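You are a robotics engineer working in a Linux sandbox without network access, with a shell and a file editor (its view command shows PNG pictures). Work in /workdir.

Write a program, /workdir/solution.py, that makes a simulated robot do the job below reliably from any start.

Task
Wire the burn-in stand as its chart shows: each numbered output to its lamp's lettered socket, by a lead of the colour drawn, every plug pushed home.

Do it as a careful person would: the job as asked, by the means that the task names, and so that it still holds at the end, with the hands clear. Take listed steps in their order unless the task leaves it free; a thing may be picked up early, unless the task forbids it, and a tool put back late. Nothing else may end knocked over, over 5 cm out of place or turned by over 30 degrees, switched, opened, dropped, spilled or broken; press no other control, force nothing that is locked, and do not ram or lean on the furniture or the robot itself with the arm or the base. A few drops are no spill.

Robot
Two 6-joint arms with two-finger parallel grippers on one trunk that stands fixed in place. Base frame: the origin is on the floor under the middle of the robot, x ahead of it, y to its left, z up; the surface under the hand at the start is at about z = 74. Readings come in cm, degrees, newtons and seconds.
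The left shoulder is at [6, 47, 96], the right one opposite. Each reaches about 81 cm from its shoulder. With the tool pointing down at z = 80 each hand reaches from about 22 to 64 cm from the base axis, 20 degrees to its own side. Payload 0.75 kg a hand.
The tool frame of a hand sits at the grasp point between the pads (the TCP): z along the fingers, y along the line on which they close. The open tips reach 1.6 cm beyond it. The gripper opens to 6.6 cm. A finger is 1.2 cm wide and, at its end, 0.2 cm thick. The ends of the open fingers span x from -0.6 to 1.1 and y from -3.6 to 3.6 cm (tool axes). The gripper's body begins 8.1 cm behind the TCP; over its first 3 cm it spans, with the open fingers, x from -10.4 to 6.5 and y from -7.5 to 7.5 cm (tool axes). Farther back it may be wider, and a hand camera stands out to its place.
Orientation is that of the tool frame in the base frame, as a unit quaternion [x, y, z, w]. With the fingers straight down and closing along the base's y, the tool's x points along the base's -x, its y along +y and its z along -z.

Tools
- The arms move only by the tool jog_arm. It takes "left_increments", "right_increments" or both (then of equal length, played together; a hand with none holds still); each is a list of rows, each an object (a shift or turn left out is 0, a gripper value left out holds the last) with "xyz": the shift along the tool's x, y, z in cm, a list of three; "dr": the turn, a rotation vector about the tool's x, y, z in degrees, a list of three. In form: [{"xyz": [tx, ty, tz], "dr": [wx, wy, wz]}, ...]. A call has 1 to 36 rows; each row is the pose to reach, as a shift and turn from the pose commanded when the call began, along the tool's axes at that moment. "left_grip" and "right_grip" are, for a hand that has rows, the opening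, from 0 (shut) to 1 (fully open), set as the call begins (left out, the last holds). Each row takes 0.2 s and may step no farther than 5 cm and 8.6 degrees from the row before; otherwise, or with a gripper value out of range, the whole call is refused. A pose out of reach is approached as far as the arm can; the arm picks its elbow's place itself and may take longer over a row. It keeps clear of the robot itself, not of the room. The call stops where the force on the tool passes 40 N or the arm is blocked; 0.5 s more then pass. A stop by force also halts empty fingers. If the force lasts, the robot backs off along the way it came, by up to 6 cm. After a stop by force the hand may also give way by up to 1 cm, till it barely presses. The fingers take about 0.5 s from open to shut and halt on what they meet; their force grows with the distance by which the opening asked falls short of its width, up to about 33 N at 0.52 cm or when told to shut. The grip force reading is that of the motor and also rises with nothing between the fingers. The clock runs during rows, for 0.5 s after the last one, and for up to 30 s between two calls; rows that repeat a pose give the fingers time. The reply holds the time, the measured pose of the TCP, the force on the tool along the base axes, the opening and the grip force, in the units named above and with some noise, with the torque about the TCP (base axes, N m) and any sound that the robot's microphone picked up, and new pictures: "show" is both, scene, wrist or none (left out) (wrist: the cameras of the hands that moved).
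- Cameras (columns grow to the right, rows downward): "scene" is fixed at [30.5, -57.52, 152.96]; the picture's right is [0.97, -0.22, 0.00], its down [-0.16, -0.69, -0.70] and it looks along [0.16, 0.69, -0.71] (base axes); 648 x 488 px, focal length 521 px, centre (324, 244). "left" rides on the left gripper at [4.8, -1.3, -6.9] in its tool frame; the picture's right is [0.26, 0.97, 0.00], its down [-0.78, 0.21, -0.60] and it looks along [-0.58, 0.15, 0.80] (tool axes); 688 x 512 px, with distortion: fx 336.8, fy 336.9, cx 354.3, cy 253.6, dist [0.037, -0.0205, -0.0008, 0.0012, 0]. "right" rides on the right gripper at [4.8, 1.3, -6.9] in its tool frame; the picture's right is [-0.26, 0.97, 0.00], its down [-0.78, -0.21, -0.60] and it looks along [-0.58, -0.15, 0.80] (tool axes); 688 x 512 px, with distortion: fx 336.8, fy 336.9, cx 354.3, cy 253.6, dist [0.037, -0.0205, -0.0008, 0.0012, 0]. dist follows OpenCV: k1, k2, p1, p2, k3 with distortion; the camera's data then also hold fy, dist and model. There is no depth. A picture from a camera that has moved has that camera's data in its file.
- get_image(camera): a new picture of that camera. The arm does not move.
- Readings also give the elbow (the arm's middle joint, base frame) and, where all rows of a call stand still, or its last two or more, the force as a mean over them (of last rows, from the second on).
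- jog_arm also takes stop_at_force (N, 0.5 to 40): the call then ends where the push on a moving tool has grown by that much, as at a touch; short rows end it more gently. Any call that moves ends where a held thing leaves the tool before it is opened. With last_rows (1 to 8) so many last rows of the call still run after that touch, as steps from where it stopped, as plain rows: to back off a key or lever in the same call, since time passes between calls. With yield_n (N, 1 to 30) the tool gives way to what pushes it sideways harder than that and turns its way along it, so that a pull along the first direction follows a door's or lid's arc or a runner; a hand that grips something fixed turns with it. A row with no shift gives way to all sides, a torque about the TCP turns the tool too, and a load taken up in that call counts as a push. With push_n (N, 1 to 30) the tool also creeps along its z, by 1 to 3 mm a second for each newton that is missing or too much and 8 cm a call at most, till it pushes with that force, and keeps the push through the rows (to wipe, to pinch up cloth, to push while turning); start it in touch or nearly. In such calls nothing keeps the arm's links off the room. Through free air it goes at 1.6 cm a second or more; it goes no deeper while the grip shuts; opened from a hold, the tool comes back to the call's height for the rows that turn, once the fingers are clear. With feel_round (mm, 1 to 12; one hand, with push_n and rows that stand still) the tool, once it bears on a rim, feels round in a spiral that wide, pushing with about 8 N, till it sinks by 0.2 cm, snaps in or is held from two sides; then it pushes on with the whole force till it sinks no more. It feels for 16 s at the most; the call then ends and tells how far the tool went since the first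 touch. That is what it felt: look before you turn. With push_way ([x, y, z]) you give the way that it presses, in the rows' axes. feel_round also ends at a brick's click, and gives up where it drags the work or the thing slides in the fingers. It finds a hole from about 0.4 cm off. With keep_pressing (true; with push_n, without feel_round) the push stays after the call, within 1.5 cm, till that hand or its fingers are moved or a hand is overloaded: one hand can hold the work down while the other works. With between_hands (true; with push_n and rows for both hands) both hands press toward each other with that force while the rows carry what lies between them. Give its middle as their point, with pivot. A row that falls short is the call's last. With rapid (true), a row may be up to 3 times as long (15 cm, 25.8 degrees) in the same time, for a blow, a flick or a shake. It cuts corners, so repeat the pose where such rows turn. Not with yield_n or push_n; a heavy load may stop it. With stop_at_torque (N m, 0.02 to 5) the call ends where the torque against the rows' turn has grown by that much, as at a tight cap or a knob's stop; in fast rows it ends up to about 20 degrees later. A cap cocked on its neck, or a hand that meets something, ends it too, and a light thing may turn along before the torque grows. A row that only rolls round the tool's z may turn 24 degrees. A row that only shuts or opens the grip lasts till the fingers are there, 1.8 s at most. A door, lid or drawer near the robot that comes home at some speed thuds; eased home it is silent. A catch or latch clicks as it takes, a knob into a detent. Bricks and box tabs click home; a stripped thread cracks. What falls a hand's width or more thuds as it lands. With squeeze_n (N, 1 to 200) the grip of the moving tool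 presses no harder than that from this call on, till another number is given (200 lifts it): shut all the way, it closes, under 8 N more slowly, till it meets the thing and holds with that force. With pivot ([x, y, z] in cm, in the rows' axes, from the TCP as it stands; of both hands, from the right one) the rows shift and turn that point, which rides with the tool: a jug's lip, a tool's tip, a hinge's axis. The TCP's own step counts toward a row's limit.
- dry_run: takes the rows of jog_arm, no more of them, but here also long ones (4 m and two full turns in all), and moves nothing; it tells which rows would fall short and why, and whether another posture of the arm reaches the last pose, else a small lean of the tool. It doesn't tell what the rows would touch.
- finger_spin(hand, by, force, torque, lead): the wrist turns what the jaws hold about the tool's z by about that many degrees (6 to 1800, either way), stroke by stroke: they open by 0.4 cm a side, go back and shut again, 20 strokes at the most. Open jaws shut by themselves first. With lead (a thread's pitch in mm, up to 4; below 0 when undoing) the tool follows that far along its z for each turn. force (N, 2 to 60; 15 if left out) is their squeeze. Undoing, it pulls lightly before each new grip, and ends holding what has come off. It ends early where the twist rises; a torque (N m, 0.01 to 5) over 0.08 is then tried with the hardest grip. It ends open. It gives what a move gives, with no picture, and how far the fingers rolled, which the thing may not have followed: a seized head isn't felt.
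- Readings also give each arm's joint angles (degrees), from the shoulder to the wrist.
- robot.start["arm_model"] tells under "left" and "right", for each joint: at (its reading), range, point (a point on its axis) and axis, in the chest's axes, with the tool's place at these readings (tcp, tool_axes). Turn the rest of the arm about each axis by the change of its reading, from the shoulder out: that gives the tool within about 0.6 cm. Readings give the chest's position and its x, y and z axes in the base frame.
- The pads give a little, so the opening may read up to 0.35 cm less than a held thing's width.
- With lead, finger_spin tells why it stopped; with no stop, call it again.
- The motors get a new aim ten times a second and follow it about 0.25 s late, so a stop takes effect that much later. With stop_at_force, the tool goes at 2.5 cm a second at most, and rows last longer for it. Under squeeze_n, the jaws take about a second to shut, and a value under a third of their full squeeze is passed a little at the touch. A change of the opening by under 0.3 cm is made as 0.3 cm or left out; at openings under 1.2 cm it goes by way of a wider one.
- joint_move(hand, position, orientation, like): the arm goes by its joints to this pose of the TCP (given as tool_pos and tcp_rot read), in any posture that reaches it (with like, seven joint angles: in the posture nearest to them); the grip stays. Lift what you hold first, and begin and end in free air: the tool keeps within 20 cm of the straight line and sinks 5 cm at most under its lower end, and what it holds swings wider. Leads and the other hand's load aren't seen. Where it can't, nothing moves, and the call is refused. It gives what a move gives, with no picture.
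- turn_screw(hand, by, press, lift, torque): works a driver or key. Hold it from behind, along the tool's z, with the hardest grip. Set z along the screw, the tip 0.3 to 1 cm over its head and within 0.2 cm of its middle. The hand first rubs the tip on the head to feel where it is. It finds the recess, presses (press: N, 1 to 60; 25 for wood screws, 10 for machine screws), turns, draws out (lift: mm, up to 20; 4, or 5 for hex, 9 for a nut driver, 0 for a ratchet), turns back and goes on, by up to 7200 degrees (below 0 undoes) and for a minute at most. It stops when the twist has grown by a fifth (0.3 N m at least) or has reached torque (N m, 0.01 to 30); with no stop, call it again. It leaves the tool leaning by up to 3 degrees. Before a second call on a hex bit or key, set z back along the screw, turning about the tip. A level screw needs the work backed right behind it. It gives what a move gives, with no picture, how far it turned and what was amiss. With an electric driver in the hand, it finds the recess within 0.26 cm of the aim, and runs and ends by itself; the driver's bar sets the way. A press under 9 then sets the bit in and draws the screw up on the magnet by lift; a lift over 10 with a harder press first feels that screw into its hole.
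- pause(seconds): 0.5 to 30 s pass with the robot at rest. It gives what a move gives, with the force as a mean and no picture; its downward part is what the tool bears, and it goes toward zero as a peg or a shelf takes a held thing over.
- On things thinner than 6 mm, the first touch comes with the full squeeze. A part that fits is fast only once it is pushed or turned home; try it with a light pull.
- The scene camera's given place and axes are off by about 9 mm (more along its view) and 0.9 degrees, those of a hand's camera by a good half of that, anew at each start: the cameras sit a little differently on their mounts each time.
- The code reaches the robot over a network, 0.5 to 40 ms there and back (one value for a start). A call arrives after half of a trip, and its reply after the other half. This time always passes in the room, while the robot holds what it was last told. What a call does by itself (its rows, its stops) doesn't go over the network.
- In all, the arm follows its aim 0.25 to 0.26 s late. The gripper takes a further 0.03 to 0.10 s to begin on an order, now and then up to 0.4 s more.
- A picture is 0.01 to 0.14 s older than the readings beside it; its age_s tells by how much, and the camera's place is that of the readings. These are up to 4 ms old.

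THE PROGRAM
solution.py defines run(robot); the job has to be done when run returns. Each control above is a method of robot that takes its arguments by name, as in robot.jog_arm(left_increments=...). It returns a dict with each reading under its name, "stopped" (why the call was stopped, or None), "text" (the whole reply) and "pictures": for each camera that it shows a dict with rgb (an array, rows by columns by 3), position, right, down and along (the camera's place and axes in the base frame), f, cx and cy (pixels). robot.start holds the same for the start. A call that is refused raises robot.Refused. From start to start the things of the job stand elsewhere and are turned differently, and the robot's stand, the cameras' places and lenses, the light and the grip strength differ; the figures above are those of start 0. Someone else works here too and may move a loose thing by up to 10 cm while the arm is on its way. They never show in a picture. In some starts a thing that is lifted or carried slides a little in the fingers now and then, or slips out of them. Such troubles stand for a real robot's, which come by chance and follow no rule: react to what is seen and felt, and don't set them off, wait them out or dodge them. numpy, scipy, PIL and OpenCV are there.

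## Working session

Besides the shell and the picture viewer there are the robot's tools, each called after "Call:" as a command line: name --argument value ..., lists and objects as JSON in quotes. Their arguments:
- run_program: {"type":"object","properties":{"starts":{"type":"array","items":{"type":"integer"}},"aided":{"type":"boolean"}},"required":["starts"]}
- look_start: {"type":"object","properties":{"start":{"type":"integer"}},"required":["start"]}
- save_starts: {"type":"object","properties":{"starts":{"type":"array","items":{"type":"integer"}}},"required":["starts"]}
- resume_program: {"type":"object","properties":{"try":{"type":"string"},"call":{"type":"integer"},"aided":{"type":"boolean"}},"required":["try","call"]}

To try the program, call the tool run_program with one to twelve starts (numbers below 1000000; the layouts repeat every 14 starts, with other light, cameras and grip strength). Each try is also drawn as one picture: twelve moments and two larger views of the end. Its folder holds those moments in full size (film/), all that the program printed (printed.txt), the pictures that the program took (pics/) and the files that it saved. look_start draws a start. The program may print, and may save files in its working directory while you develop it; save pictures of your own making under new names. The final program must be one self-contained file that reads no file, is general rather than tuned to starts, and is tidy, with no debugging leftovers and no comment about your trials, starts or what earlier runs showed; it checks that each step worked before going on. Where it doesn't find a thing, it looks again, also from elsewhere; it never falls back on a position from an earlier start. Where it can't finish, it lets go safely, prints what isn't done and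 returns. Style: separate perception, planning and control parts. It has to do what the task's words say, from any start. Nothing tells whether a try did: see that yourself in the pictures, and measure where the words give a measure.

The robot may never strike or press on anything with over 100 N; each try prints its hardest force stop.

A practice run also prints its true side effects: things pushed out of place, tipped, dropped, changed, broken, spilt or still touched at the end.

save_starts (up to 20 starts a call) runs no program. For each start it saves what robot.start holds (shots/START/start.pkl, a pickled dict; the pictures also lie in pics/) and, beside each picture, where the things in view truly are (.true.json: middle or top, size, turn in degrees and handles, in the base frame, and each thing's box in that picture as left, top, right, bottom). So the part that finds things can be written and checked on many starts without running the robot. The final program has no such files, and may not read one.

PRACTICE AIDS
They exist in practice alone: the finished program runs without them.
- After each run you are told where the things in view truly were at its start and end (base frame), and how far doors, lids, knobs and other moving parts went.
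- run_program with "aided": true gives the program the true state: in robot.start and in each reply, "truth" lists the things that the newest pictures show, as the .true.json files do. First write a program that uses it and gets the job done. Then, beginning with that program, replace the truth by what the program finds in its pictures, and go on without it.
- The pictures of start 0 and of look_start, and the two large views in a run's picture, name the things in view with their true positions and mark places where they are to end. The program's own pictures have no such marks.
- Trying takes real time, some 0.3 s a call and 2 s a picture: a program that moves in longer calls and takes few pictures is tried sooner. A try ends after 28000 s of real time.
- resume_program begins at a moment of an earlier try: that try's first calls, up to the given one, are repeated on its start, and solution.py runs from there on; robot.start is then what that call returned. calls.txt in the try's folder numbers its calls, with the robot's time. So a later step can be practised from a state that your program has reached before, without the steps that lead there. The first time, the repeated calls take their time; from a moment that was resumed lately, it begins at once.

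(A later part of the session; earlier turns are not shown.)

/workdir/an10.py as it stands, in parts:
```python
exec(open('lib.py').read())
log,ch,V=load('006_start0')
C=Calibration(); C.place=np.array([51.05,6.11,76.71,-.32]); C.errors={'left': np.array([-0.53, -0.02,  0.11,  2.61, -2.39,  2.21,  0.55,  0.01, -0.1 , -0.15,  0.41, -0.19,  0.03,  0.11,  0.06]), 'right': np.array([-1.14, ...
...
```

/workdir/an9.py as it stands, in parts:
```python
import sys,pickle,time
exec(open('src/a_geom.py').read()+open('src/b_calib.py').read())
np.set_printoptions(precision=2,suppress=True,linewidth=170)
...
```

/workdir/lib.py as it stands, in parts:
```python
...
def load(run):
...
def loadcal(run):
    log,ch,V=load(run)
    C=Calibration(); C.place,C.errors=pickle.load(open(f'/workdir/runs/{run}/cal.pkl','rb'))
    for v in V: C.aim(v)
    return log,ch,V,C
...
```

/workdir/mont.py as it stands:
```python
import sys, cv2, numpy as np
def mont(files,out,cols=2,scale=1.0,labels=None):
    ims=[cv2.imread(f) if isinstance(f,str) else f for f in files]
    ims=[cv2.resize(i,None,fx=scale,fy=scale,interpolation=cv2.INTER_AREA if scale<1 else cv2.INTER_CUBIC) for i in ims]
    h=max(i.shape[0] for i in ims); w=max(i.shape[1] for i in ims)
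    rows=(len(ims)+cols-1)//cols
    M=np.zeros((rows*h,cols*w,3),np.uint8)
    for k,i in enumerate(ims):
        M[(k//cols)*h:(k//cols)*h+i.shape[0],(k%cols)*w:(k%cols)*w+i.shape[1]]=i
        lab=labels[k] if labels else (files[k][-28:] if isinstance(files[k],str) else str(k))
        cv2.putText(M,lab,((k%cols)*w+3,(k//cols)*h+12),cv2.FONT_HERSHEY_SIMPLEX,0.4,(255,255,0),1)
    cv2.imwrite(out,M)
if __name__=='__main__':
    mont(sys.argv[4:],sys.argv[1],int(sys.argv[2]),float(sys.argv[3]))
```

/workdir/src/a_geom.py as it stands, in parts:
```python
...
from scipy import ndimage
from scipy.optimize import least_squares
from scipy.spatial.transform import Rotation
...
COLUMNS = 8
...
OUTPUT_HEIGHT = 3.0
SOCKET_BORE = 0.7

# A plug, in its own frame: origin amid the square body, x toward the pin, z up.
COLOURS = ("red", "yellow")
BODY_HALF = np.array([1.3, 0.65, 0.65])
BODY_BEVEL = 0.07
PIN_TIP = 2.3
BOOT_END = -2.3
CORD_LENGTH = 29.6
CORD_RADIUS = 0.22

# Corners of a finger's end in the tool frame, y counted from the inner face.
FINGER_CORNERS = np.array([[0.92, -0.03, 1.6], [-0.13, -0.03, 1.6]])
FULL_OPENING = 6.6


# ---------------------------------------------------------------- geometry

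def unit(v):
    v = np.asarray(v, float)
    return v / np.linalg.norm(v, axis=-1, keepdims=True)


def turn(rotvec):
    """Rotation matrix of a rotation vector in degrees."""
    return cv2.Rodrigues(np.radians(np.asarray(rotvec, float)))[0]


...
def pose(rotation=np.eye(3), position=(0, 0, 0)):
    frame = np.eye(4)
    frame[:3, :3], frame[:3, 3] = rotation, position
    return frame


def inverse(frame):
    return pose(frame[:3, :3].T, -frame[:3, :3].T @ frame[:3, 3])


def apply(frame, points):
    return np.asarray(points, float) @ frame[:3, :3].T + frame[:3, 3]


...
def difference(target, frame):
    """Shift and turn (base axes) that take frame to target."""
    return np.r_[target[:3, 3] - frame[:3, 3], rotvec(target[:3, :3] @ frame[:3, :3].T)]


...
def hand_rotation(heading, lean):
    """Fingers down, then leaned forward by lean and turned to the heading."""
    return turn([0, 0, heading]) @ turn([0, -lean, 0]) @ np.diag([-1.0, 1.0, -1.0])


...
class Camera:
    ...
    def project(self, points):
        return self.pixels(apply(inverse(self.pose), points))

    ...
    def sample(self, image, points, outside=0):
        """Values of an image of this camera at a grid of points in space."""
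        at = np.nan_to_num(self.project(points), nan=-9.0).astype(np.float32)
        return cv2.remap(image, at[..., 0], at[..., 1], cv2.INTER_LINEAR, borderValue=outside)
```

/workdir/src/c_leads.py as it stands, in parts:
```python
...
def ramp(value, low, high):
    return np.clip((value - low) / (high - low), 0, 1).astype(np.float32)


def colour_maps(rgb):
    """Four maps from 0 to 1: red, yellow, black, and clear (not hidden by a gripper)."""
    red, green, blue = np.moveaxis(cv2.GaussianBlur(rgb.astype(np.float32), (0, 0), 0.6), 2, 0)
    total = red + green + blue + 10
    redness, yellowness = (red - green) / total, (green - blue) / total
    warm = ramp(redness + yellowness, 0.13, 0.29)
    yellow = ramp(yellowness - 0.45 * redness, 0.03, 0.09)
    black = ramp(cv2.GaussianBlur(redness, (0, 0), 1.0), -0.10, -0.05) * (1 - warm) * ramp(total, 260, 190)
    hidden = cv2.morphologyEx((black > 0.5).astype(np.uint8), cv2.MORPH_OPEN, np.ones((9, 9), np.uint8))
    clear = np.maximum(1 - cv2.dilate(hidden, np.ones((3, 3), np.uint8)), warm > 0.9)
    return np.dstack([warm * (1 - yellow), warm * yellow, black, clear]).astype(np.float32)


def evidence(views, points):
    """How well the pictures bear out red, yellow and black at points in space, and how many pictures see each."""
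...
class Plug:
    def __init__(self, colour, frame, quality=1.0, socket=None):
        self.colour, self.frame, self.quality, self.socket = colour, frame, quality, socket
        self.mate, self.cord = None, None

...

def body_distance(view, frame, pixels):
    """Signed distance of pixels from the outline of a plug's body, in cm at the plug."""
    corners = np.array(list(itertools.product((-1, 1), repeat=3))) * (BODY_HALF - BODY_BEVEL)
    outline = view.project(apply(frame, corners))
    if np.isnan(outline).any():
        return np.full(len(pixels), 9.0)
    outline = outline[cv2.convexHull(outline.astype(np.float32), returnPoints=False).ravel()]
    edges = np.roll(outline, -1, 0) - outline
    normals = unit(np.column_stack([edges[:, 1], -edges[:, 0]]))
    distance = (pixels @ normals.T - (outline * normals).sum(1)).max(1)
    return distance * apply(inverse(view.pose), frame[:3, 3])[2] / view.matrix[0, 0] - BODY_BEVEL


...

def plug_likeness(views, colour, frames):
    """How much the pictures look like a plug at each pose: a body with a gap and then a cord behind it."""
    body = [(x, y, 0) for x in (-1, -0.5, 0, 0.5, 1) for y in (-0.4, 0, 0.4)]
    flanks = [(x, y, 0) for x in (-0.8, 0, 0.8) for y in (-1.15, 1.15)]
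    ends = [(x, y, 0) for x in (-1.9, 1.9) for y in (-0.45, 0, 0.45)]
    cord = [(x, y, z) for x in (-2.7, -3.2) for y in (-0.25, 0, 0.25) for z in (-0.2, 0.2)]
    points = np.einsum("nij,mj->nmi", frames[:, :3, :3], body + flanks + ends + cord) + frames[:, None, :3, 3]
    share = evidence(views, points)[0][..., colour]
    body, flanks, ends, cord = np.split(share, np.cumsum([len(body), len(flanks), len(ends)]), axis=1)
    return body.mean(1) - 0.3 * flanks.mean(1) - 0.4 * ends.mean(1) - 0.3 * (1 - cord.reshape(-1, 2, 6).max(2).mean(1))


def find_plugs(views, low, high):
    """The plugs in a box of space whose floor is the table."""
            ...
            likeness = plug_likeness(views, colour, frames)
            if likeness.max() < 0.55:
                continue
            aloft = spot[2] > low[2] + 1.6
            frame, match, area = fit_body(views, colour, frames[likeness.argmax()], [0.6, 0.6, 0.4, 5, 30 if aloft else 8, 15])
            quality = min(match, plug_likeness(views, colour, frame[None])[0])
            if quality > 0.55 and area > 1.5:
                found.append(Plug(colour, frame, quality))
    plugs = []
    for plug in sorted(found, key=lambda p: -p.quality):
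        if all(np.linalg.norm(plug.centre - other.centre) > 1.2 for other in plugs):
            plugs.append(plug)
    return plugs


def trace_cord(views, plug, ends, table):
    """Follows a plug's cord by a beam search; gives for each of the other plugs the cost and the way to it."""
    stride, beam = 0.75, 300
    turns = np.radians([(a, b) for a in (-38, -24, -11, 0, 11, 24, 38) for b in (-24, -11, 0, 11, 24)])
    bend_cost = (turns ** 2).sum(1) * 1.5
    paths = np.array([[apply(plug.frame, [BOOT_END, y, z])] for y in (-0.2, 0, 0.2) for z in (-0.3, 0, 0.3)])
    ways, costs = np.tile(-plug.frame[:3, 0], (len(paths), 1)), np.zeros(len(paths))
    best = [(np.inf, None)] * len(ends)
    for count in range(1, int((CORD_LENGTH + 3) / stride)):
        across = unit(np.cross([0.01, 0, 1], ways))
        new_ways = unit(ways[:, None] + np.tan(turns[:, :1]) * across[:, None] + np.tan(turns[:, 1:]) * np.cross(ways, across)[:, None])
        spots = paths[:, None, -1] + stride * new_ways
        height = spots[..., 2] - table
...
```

View /workdir/tmp/m.png

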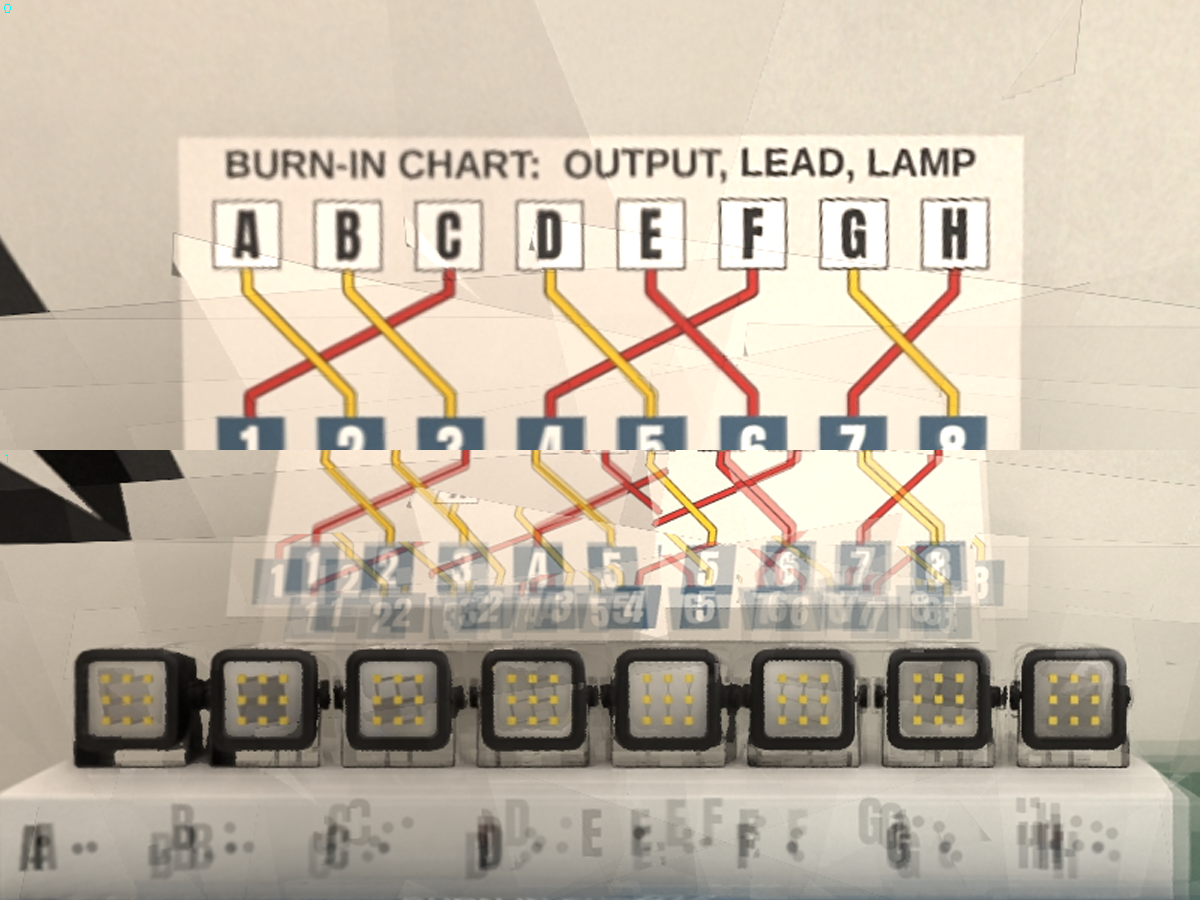

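```bash
cd /workdir
python3 - <<'E'
s=open('src/a_geom.py').read()
s=s.replace('''SOCKET_BORE = 0.7
''','''SOCKET_BORE = 0.7
STAND_HALF_WIDTH = 38.5
# Steps of the stand's side profile: from this x on, it is this high.
STAND_PROFILE = ((0.0, 2.8), (6.0, 9.0), (9.8, 17.0), (20.0, 45.0))

# The chart: a point amid its lower part, its backward tilt, and where its lines start, bend and end.
CHART_ORIGIN = np.array([21.3, 0.0, 22.0])
CHART_TILT = 20.0
CHART_PITCH = 6.72
CHART_HEIGHTS = (2.4, 3.5, 10.7, 11.9)
''')
s=s.replace('''FULL_OPENING = 6.6
''','''FULL_OPENING = 6.6
# Outermost points of the rest of the hand, mirrored in y: finger roots, camera, rail and bracket.
HAND_POINTS = np.array([(x, side * y, z) for side in (-1, 1) for x, y, z in (
    (-3.3, 3, -5), (3, 3, -5), (5.7, 2.4, -7), (6.6, 2.4, -8.1), (-4, 7.5, -8.1), (3, 7.5, -8.1), (-11, 3, -9.5), (-12, 3, -11.8))])
''')
open('src/a_geom.py','w').write(s)

s=open('src/c_leads.py').read()
s=s.replace("warm = ramp(redness + yellowness, 0.13, 0.29)","warm = ramp(redness + yellowness, 0.16, 0.34)")
a=s.index('def body_distance'); b=s.index('def plug_likeness')
s=s[:a]+'''def cone(near, far):
    """Rim points of a cone along a plug's axis, between two pairs of x and radius."""
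    angles = np.radians(np.arange(0, 360, 30))
    return np.array([(x, radius * np.cos(a), radius * np.sin(a)) for x, radius in (near, far) for a in angles])


BODY_CORE = np.array(list(itertools.product((-1, 1), repeat=3))) * (BODY_HALF - BODY_BEVEL)
BOOT = cone((-BODY_HALF[0], 0.44), (BOOT_END, 0.31))
CORD_START = cone((BOOT_END, 0.33), (BOOT_END - 1.5, 0.6))


def outline_distance(view, frame, shape, pixels):
    """Signed distance of pixels from the outline of a convex shape, in cm at the shape."""
    outline = view.project(apply(frame, shape))
    if np.isnan(outline).any():
        return np.full(len(pixels), 9.0)
    outline = outline[cv2.convexHull(outline.astype(np.float32), returnPoints=False).ravel()]
    edges = np.roll(outline, -1, 0) - outline
    normals = unit(np.column_stack([edges[:, 1], -edges[:, 0]]))
    distance = (pixels @ normals.T - (outline * normals).sum(1)).max(1)
    return distance * apply(inverse(view.pose), frame[:3, 3])[2] / view.matrix[0, 0]


def body_distance(view, frame, pixels):
    """Signed distance of pixels from the part of a plug's body that its boot leaves in sight."""
    distance = outline_distance(view, frame, BODY_CORE, pixels) - BODY_BEVEL
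    if apply(inverse(frame), view.pose[:3, 3])[0] < -BODY_HALF[0]:
        distance = np.maximum(distance, -outline_distance(view, frame, BOOT, pixels))
    return distance


def body_samples(view, colour, frame, band):
    """Pixels on and around a plug's body, with their colour values and weights."""
    centre, depth = view.project(frame[:3, 3]), apply(inverse(view.pose), frame[:3, 3])[2]
    if np.isnan(centre).any() or depth < 4:
        return None
    scale = view.matrix[0, 0] / depth
    reach, stride = int((2.0 + band) * scale), max(1, int(0.07 * scale))
    pixels = np.mgrid[-reach:reach + 1:stride, -reach:reach + 1:stride].reshape(2, -1).T + centre.astype(int)
    pixels = pixels[((pixels >= 0) & (pixels < view.rgb.shape[1::-1])).all(1)]
    pixels = pixels[outline_distance(view, frame, BODY_CORE, pixels) < band]
    values = view.maps[pixels[:, 1], pixels[:, 0]]
    weights = values[:, 3] * (1 - 0.8 * values[:, 2])
    if weights.sum() < 30:
        return None
    weights[outline_distance(view, frame, BOOT, pixels) < 0.15] = 1
    weights *= (1 - values[:, 1 - colour]) * (outline_distance(view, frame, CORD_START, pixels) > 0)
    return view, pixels.astype(float), values[:, colour], weights * stride / scale


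def fit_body(views, colour, frame, spread, bands=(0.8, 0.3)):
    """Fits a plug's body to its outlines. spread: how far it may shift and turn, along and about its own axes.

    Returns the pose, how well the outlines match (0 to 1) and the area that was compared.
    """
    spread, step = np.asarray(spread, float), np.zeros(6)
    match = area = 0.0

    def placed(values):
        return frame @ pose(turn(values[3:] * spread[3:]), values[:3] * spread[:3])

    for band in bands:
        samples = [s for s in (body_samples(view, colour, placed(step), band) for view in views) if s is not None]
        if not samples:
            return frame, 0.0, 0.0
        seen, weights = (np.concatenate([s[n] for s in samples]) for n in (2, 3))

        def drawn(values):
            distance = np.concatenate([body_distance(s[0], placed(values), s[1]) for s in samples])
            return 0.5 - 0.5 * np.tanh(distance / (0.2 * band))

        def residuals(values):
            return np.r_[(drawn(values) - seen) * weights / 0.04, values]

        step = least_squares(residuals, step, xtol=1e-3, ftol=1e-3, max_nfev=15).x
        model = drawn(step)
        area = model @ weights ** 2
        match = np.minimum(model, seen) @ weights ** 2 / max(np.maximum(model, seen) @ weights ** 2, 1e-6)
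    return placed(step), match, area


'''+s[b:]
old=s[s.index("    plugs = []\n    for plug in sorted(found"):s.index("def trace_cord")]
s=s.replace(old,'''    plugs = []
    for plug in sorted(found, key=lambda p: -p.quality):
        apart = all(np.linalg.norm(plug.centre - other.centre) > 1.2 for other in plugs)
        if apart and own_sightings(views, plug, plugs) >= (2 if plug.centre[2] > low[2] + 2 else 1):
            plugs.append(plug)
    return plugs


def own_sightings(views, plug, others):
    """In how many pictures a plug shows where none of the others does."""
    count = 0
    for view in views:
        pixel = view.project(plug.centre[None])
        if view.sample(view.maps, plug.centre[None, None])[0, 0, plug.colour] > 0.5:
            count += all(outline_distance(view, other.frame, BODY_CORE, pixel)[0] > 0 for other in others)
    return count


''')
s+='''

def pairings(items):
    """All ways to pair up some of the items."""
    if len(items) < 2:
        yield []
        return
    yield from pairings(items[1:])
    for n in range(1, len(items)):
        for rest in pairings(items[1:n] + items[n + 1:]):
            yield [(items[0], items[n])] + rest


def pair_plugs(views, plugs, table):
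    """Gives each plug the mate and the cord that best explain the pictures, where there is one."""
    for colour in range(len(COLOURS)):
        group = [plug for plug in plugs if plug.colour == colour][:10]
        links = {}
        for plug in group:
            ends = [end for end in group if end is not plug]
            links.update(zip([(plug, end) for end in ends], trace_cord(views, plug, ends, table)))
        gains = {(a, b): 40 - min(links[a, b][0], links[b, a][0]) for a, b in links}
        for a, b in max(pairings(group), key=lambda pairs: sum(gains[pair] for pair in pairs)):
            if links[b, a][0] < links[a, b][0]:
                a, b = b, a
            a.mate, b.mate, a.cord, b.cord = b, a, links[a, b][1], links[a, b][1][::-1]
            a.doubt = b.doubt = links[a, b][0]


def read_chart(views, stand):
    """The chart's lines as (output, lamp, colour), or None if they can't all be made out."""
    heights = np.linspace(CHART_HEIGHTS[0], CHART_HEIGHTS[-1], 30)
    places = ((COLUMNS - 1) / 2 - np.arange(COLUMNS)) * CHART_PITCH
    lines = np.zeros((COLUMNS, COLUMNS, len(heights), 3))
    share = np.interp(heights, CHART_HEIGHTS, (0, 0, 1, 1))
    lines[..., 1], lines[..., 2] = places[:, None, None] * (1 - share) + places[None, :, None] * share, heights
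    best = None
    for shift in itertools.product((-1, -0.5, 0, 0.5, 1), (-0.6, -0.3, 0, 0.3, 0.6), (-0.6, 0, 0.6)):
        chart = stand @ pose(turn([0, CHART_TILT, 0]), CHART_ORIGIN + shift)
        share, seen = evidence(views, apply(chart, lines))
        scores = (share[..., :2] * np.minimum(seen, 1)[..., None]).mean(2)
        outputs, lamps = linear_sum_assignment(-scores.max(2))
        drawn = scores[outputs, lamps]
        if best is None or drawn.max(1).sum() > best[0].max(1).sum():
            best = drawn, outputs, lamps
    drawn, outputs, lamps = best
    if drawn.max(1).min() < 0.6:
        return None
    return [(int(output), int(lamp), int(colour)) for output, lamp, colour in zip(outputs, lamps, drawn.argmax(1))]
'''
s=s.replace("self.mate, self.cord = None, None","self.mate, self.cord, self.doubt = None, None, np.inf")
open('src/c_leads.py','w').write(s)
s=open('src/a_geom.py').read()
s=s.replace("import least_squares","import least_squares, linear_sum_assignment")
open('src/a_geom.py','w').write(s)
E
cat > tmp/t.py <<'E'
exec(open('lib.py').read())
for run in ['007_start2','007_start3','007_start6','007_start11']:
    log,ch,V,C=loadcal(run)
    S=[v for v in V if abs(v.pose[2,2])>0.9 and v.call>0]
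    t=time.time(); P=find_plugs(S,[18,-62,C.table],[56,55]); print(run,len(P),time.time()-t, np.array([p.quality for p in P]),np.array([p.centre[2]-C.table for p in P]))
    P.sort(key=lambda p:-p.centre[1]); t=time.time()
    pair_plugs(S,P,C.table); print([(i,P.index(p.mate) if p.mate else None,round(float(p.doubt))) for i,p in enumerate(P)],time.time()-t)
    t=time.time();print(read_chart([v for v in V if abs(v.pose[2,2])<0.9 and v.call>0][:-2],C.stand),time.time()-t)
log,ch,V=load('006_start0')
for v in V[-11:-2]:
    v.pose=v.read_mount
    R=hand_rotation(0,35); T=pose(R,np.array([-1.0,0,-0.5])-R@[0.92,0,1.6])
    F,q,a=fit_body([v],0,inverse(T),[.5,.2,.3,2,10,2]); print(v.call,difference(T@F,np.eye(4)),round(q,2),round(a,2), apply(T@F,[2.3,0,0]))
E
python3 tmp/t.py
```

```text
007_start2 16 4.698956489562988 [0.94 0.93 0.93 0.93 0.92 0.92 0.92 0.92 0.91 0.91 0.91 0.91 0.9  0.89 0.88 0.83] [0.64 0.84 0.76 0.89 0.57 0.76 0.9  0.75 0.73 0.56 0.81 0.79 0.68 0.78 0.58 0.91]
[(0, 1, 4), (1, 0, 4), (2, 3, 4), (3, 2, 4), (4, 6, 4), (5, 7, 4), (6, 4, 4), (7, 5, 4), (8, 9, 4), (9, 8, 4), (10, 11, 4), (11, 10, 4), (12, 13, 5), (13, 12, 5), (14, 15, 4), (15, 14, 4)] 4.9559221267700195
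[(0, 2, 0), (1, 0, 1), (2, 1, 1), (3, 5, 0), (4, 3, 1), (5, 4, 0), (6, 7, 0), (7, 6, 1)] 0.20580482482910156
007_start3 16 2.237868309020996 [0.95 0.94 0.94 0.93 0.93 0.93 0.92 0.92 0.91 0.91 0.91 0.89 0.88 0.87 0.85 0.84] [0.55 0.65 0.71 0.48 0.64 0.71 0.73 0.54 0.7  0.72 0.63 0.79 0.49 0.63 0.61 0.37]
[(0, 1, 3), (1, 0, 3), (2, 3, 3), (3, 2, 3), (4, 5, 4), (5, 4, 4), (6, 7, 4), (7, 6, 4), (8, 9, 4), (9, 8, 4), (10, 11, 5), (11, 10, 5), (12, 13, 4), (13, 12, 4), (14, 15, 5), (15, 14, 5)] 5.034612417221069
[(0, 2, 0), (1, 0, 1), (2, 1, 1), (3, 5, 0), (4, 3, 1), (5, 4, 0), (6, 7, 0), (7, 6, 1)] 0.19434356689453125
007_start6 16 2.488612174987793 [0.94 0.93 0.93 0.92 0.92 0.92 0.92 0.92 0.92 0.92 0.91 0.9  0.9  0.9  0.88 0.87] [0.72 0.64 0.65 0.79 0.71 0.75 0.75 0.77 0.83 0.78 0.8  0.71 0.75 0.59 0.76 0.77]
[(0, 1, 4), (1, 0, 4), (2, 3, 4), (3, 2, 4), (4, 5, 6), (5, 4, 6), (6, 7, 4), (7, 6, 4), (8, 9, 4), (9, 8, 4), (10, 11, 4), (11, 10, 4), (12, 13, 4), (13, 12, 4), (14, 15, 4), (15, 14, 4)] 5.421948671340942
[(0, 2, 0), (1, 0, 1), (2, 1, 1), (3, 5, 0), (4, 3, 1), (5, 4, 0), (6, 7, 0), (7, 6, 1)] 0.2084214687347412
007_start11 16 2.740933418273926 [0.95 0.94 0.94 0.92 0.92 0.92 0.91 0.91 0.91 0.89 0.86 0.86 0.84 0.83 0.82 0.79] [0.74 0.71 0.76 0.42 0.62 0.84 0.78 0.8  0.72 0.6  0.71 0.59 0.63 0.68 0.63 0.72]
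[(0, 1, 4), (1, 0, 4), (2, 3, 3), (3, 2, 3), (4, 5, 4), (5, 4, 4), (6, 7, 4), (7, 6, 4), (8, 9, 4), (9, 8, 4), (10, 11, 4), (11, 10, 4), (12, 13, 4), (13, 12, 4), (14, 15, 4), (15, 14, 4)] 5.425577640533447
[(0, 2, 0), (1, 0, 1), (2, 1, 1), (3, 5, 0), (4, 3, 1), (5, 4, 0), (6, 7, 0), (7, 6, 1)] 0.2045431137084961
28 [ -0.86  -0.11  -1.98   2.62 117.3    4.78] 0.91 2.73 [-1.91  0.04 -4.02]
33 [ 0.41 -0.49 -0.4  -1.79  0.56 -0.94] 0.91 2.31 [ 2.71 -0.52 -0.42]
34 [ 0.24 -0.47 -0.31 -3.03  0.46 -1.48] 0.9 2.21 [ 2.54 -0.53 -0.33]
35 [ 0.51 -0.43 -0.44 -2.91  0.12 -1.41] 0.91 2.27 [ 2.81 -0.48 -0.44]
40 [ 0.43 -0.44 -0.37 -2.91 -0.53 -1.64] 0.92 2.32 [ 2.72 -0.51 -0.35]
45 [ 0.37 -0.47 -0.38 -3.28  0.59 -1.61] 0.89 2.29 [ 2.67 -0.54 -0.4 ]
50 [ 0.42 -0.43 -0.45 -4.15 -4.04 -1.18] 0.91 2.45 [ 2.71 -0.47 -0.29]
51 [ 0.36 -0.46 -0.4  -3.45 -6.93 -1.17] 0.92 2.52 [ 2.64 -0.5  -0.13]
52 [ 0.48 -0.31 -0.35 -1.13 -9.74  0.06] 0.93 2.54 [ 2.75 -0.31  0.04]
```

```bash
cd /workdir && df -h . | tail -1 && du -sh runs && head -30 runs/007_start2/calls.txt | cut -c1-150 && cat runs/007_start2/pics/004_left.json && grep -h -v '^\[' runs/007_start{3,6,11}/notes.txt | tr '\n' ' ' && python3 - <<'E'
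import pickle
log=pickle.load(open('/workdir/runs/006_start0/log.pkl','rb'))
for n,kw,r in log:
    if 'push_n' in kw: print(r['text'],r['stopped'],[k for k in r])
E
```

```text
/dev/vda        252G  2.1G   80G   3% /
622M	runs
1 2.1 s jog_arm
2 5.7 s jog_arm
3 8.6 s jog_arm
4 11.7 s jog_arm
5 14.5 s jog_arm
6 17.1 s jog_arm
7 19.9 s jog_arm
8 22.8 s jog_arm
9 25.2 s jog_arm
10 27.8 s jog_arm
11 31.4 s jog_arm
12 33.6 s jog_arm
13 35.7 s jog_arm
14 37.9 s jog_arm
15 40.0 s jog_arm
16 42.1 s jog_arm
17 44.3 s jog_arm
18 47.2 s jog_arm
19 49.8 s jog_arm
20 52.6 s jog_arm
21 55.3 s jog_arm
22 58.1 s jog_arm
23 61.0 s jog_arm
24 63.5 s jog_arm
25 66.0 s jog_arm
26 69.7 s jog_arm
27 71.6 s jog_arm
28 73.8 s jog_arm
29 75.9 s jog_arm
30 78.1 s jog_arm
{"position": [26.61, 12.94, 99.19], "right": [-0.2216, 0.9684, -0.1145], "down": [0.3842, 0.1947, 0.9025], "along": [0.8963, 0.156, -0.4152], "f": 336.8, "cx": 354.3, "cy": 253.6, "fy": 336.9, "dist": [0.037, -0.0205, -0.0008, 0.0012, 0], "model": "radial", "age_s": 0.107}left 8 left 6 left 6 left 6 left 6 left 4 left 5 right 9 right 0 right 8 right 5 right 4 right 6 right 4 left 6 left 0 left 7 left 4 left 5 left 0 left 4 right 9 right 7 right 7 right 7 right 6 right 4 right 6 left 6 left 0 left 6 left 0 left 6 left 4 left 4 right 13 right 6 right 8 right 7 right 5 right 6 right 6 time: 106.5
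left_tool_pos: [48.98, 28.93, 78.57]
left_tcp_rot: [0.052, 0.967, 0.029, 0.246]
left_wrist_force: [-1.8, 0.6, 1.9]
left_mean force: [-13.54, 2.65, 4.48]
left_wrist_torque: [-0.07, 0.01, 0.04]
left_width: 1.18
left_grip_force: 33.3
left_joint angles: [29.2, 28.5, 0.0, 112.8, -47.8, 20.5, 65.6]
left_elbow: [23.1, 37.5, 119.5]
right_tool_pos: [28.0, -34.54, 104.88]
right_tcp_rot: [0.038, 0.981, -0.003, 0.192]
right_wrist_force: [-0.7, 0.3, -0.8]
right_mean force: [-0.66, -0.03, -0.57]
right_wrist_torque: [0.04, -0.03, -0.02]
right_width: 6.59
right_grip_force: 0.0
right_joint angles: [41.5, -31.5, 0.0, 123.9, -16.0, 72.1, 48.8]
right_elbow: [-1.9, -53.99, 124.69]
left joints allow a turn about the tool's z of: [240.0, -110.0]
the left tool went since the first touch: [1.05, 0.0, 0.34]
chest position: [0.0, -0.02, 96.01]
chest axes: [[1.0, -0.0001, 0.0001], [0.0001, 1.0, 0.0], [-0.0001, 0.0, 1.0]]
heard: snap
stopped in row 5 (left hand): it sank and bears again, or is held from two sides; the commanded pose is now the measured one stopped in row 5 (left hand): it sank and bears again, or is held from two sides; the commanded pose is now the measured one ['stopped', 'text', 'time', 'left_tool_pos', 'left_tcp_rot', 'left_wrist_force', 'left_mean force', 'left_wrist_torque', 'left_width', 'left_grip_force', 'left_joint angles', 'left_elbow', 'right_tool_pos', 'right_tcp_rot', 'right_wrist_force', 'right_mean force', 'right_wrist_torque', 'right_width', 'right_grip_force', 'right_joint angles', 'right_elbow', "left joints allow a turn about the tool's z of", 'the left tool went since the first touch', 'chest position', 'chest axes', 'heard', 'stopped in row 5 (left hand)', 'truth', 'pictures']
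```

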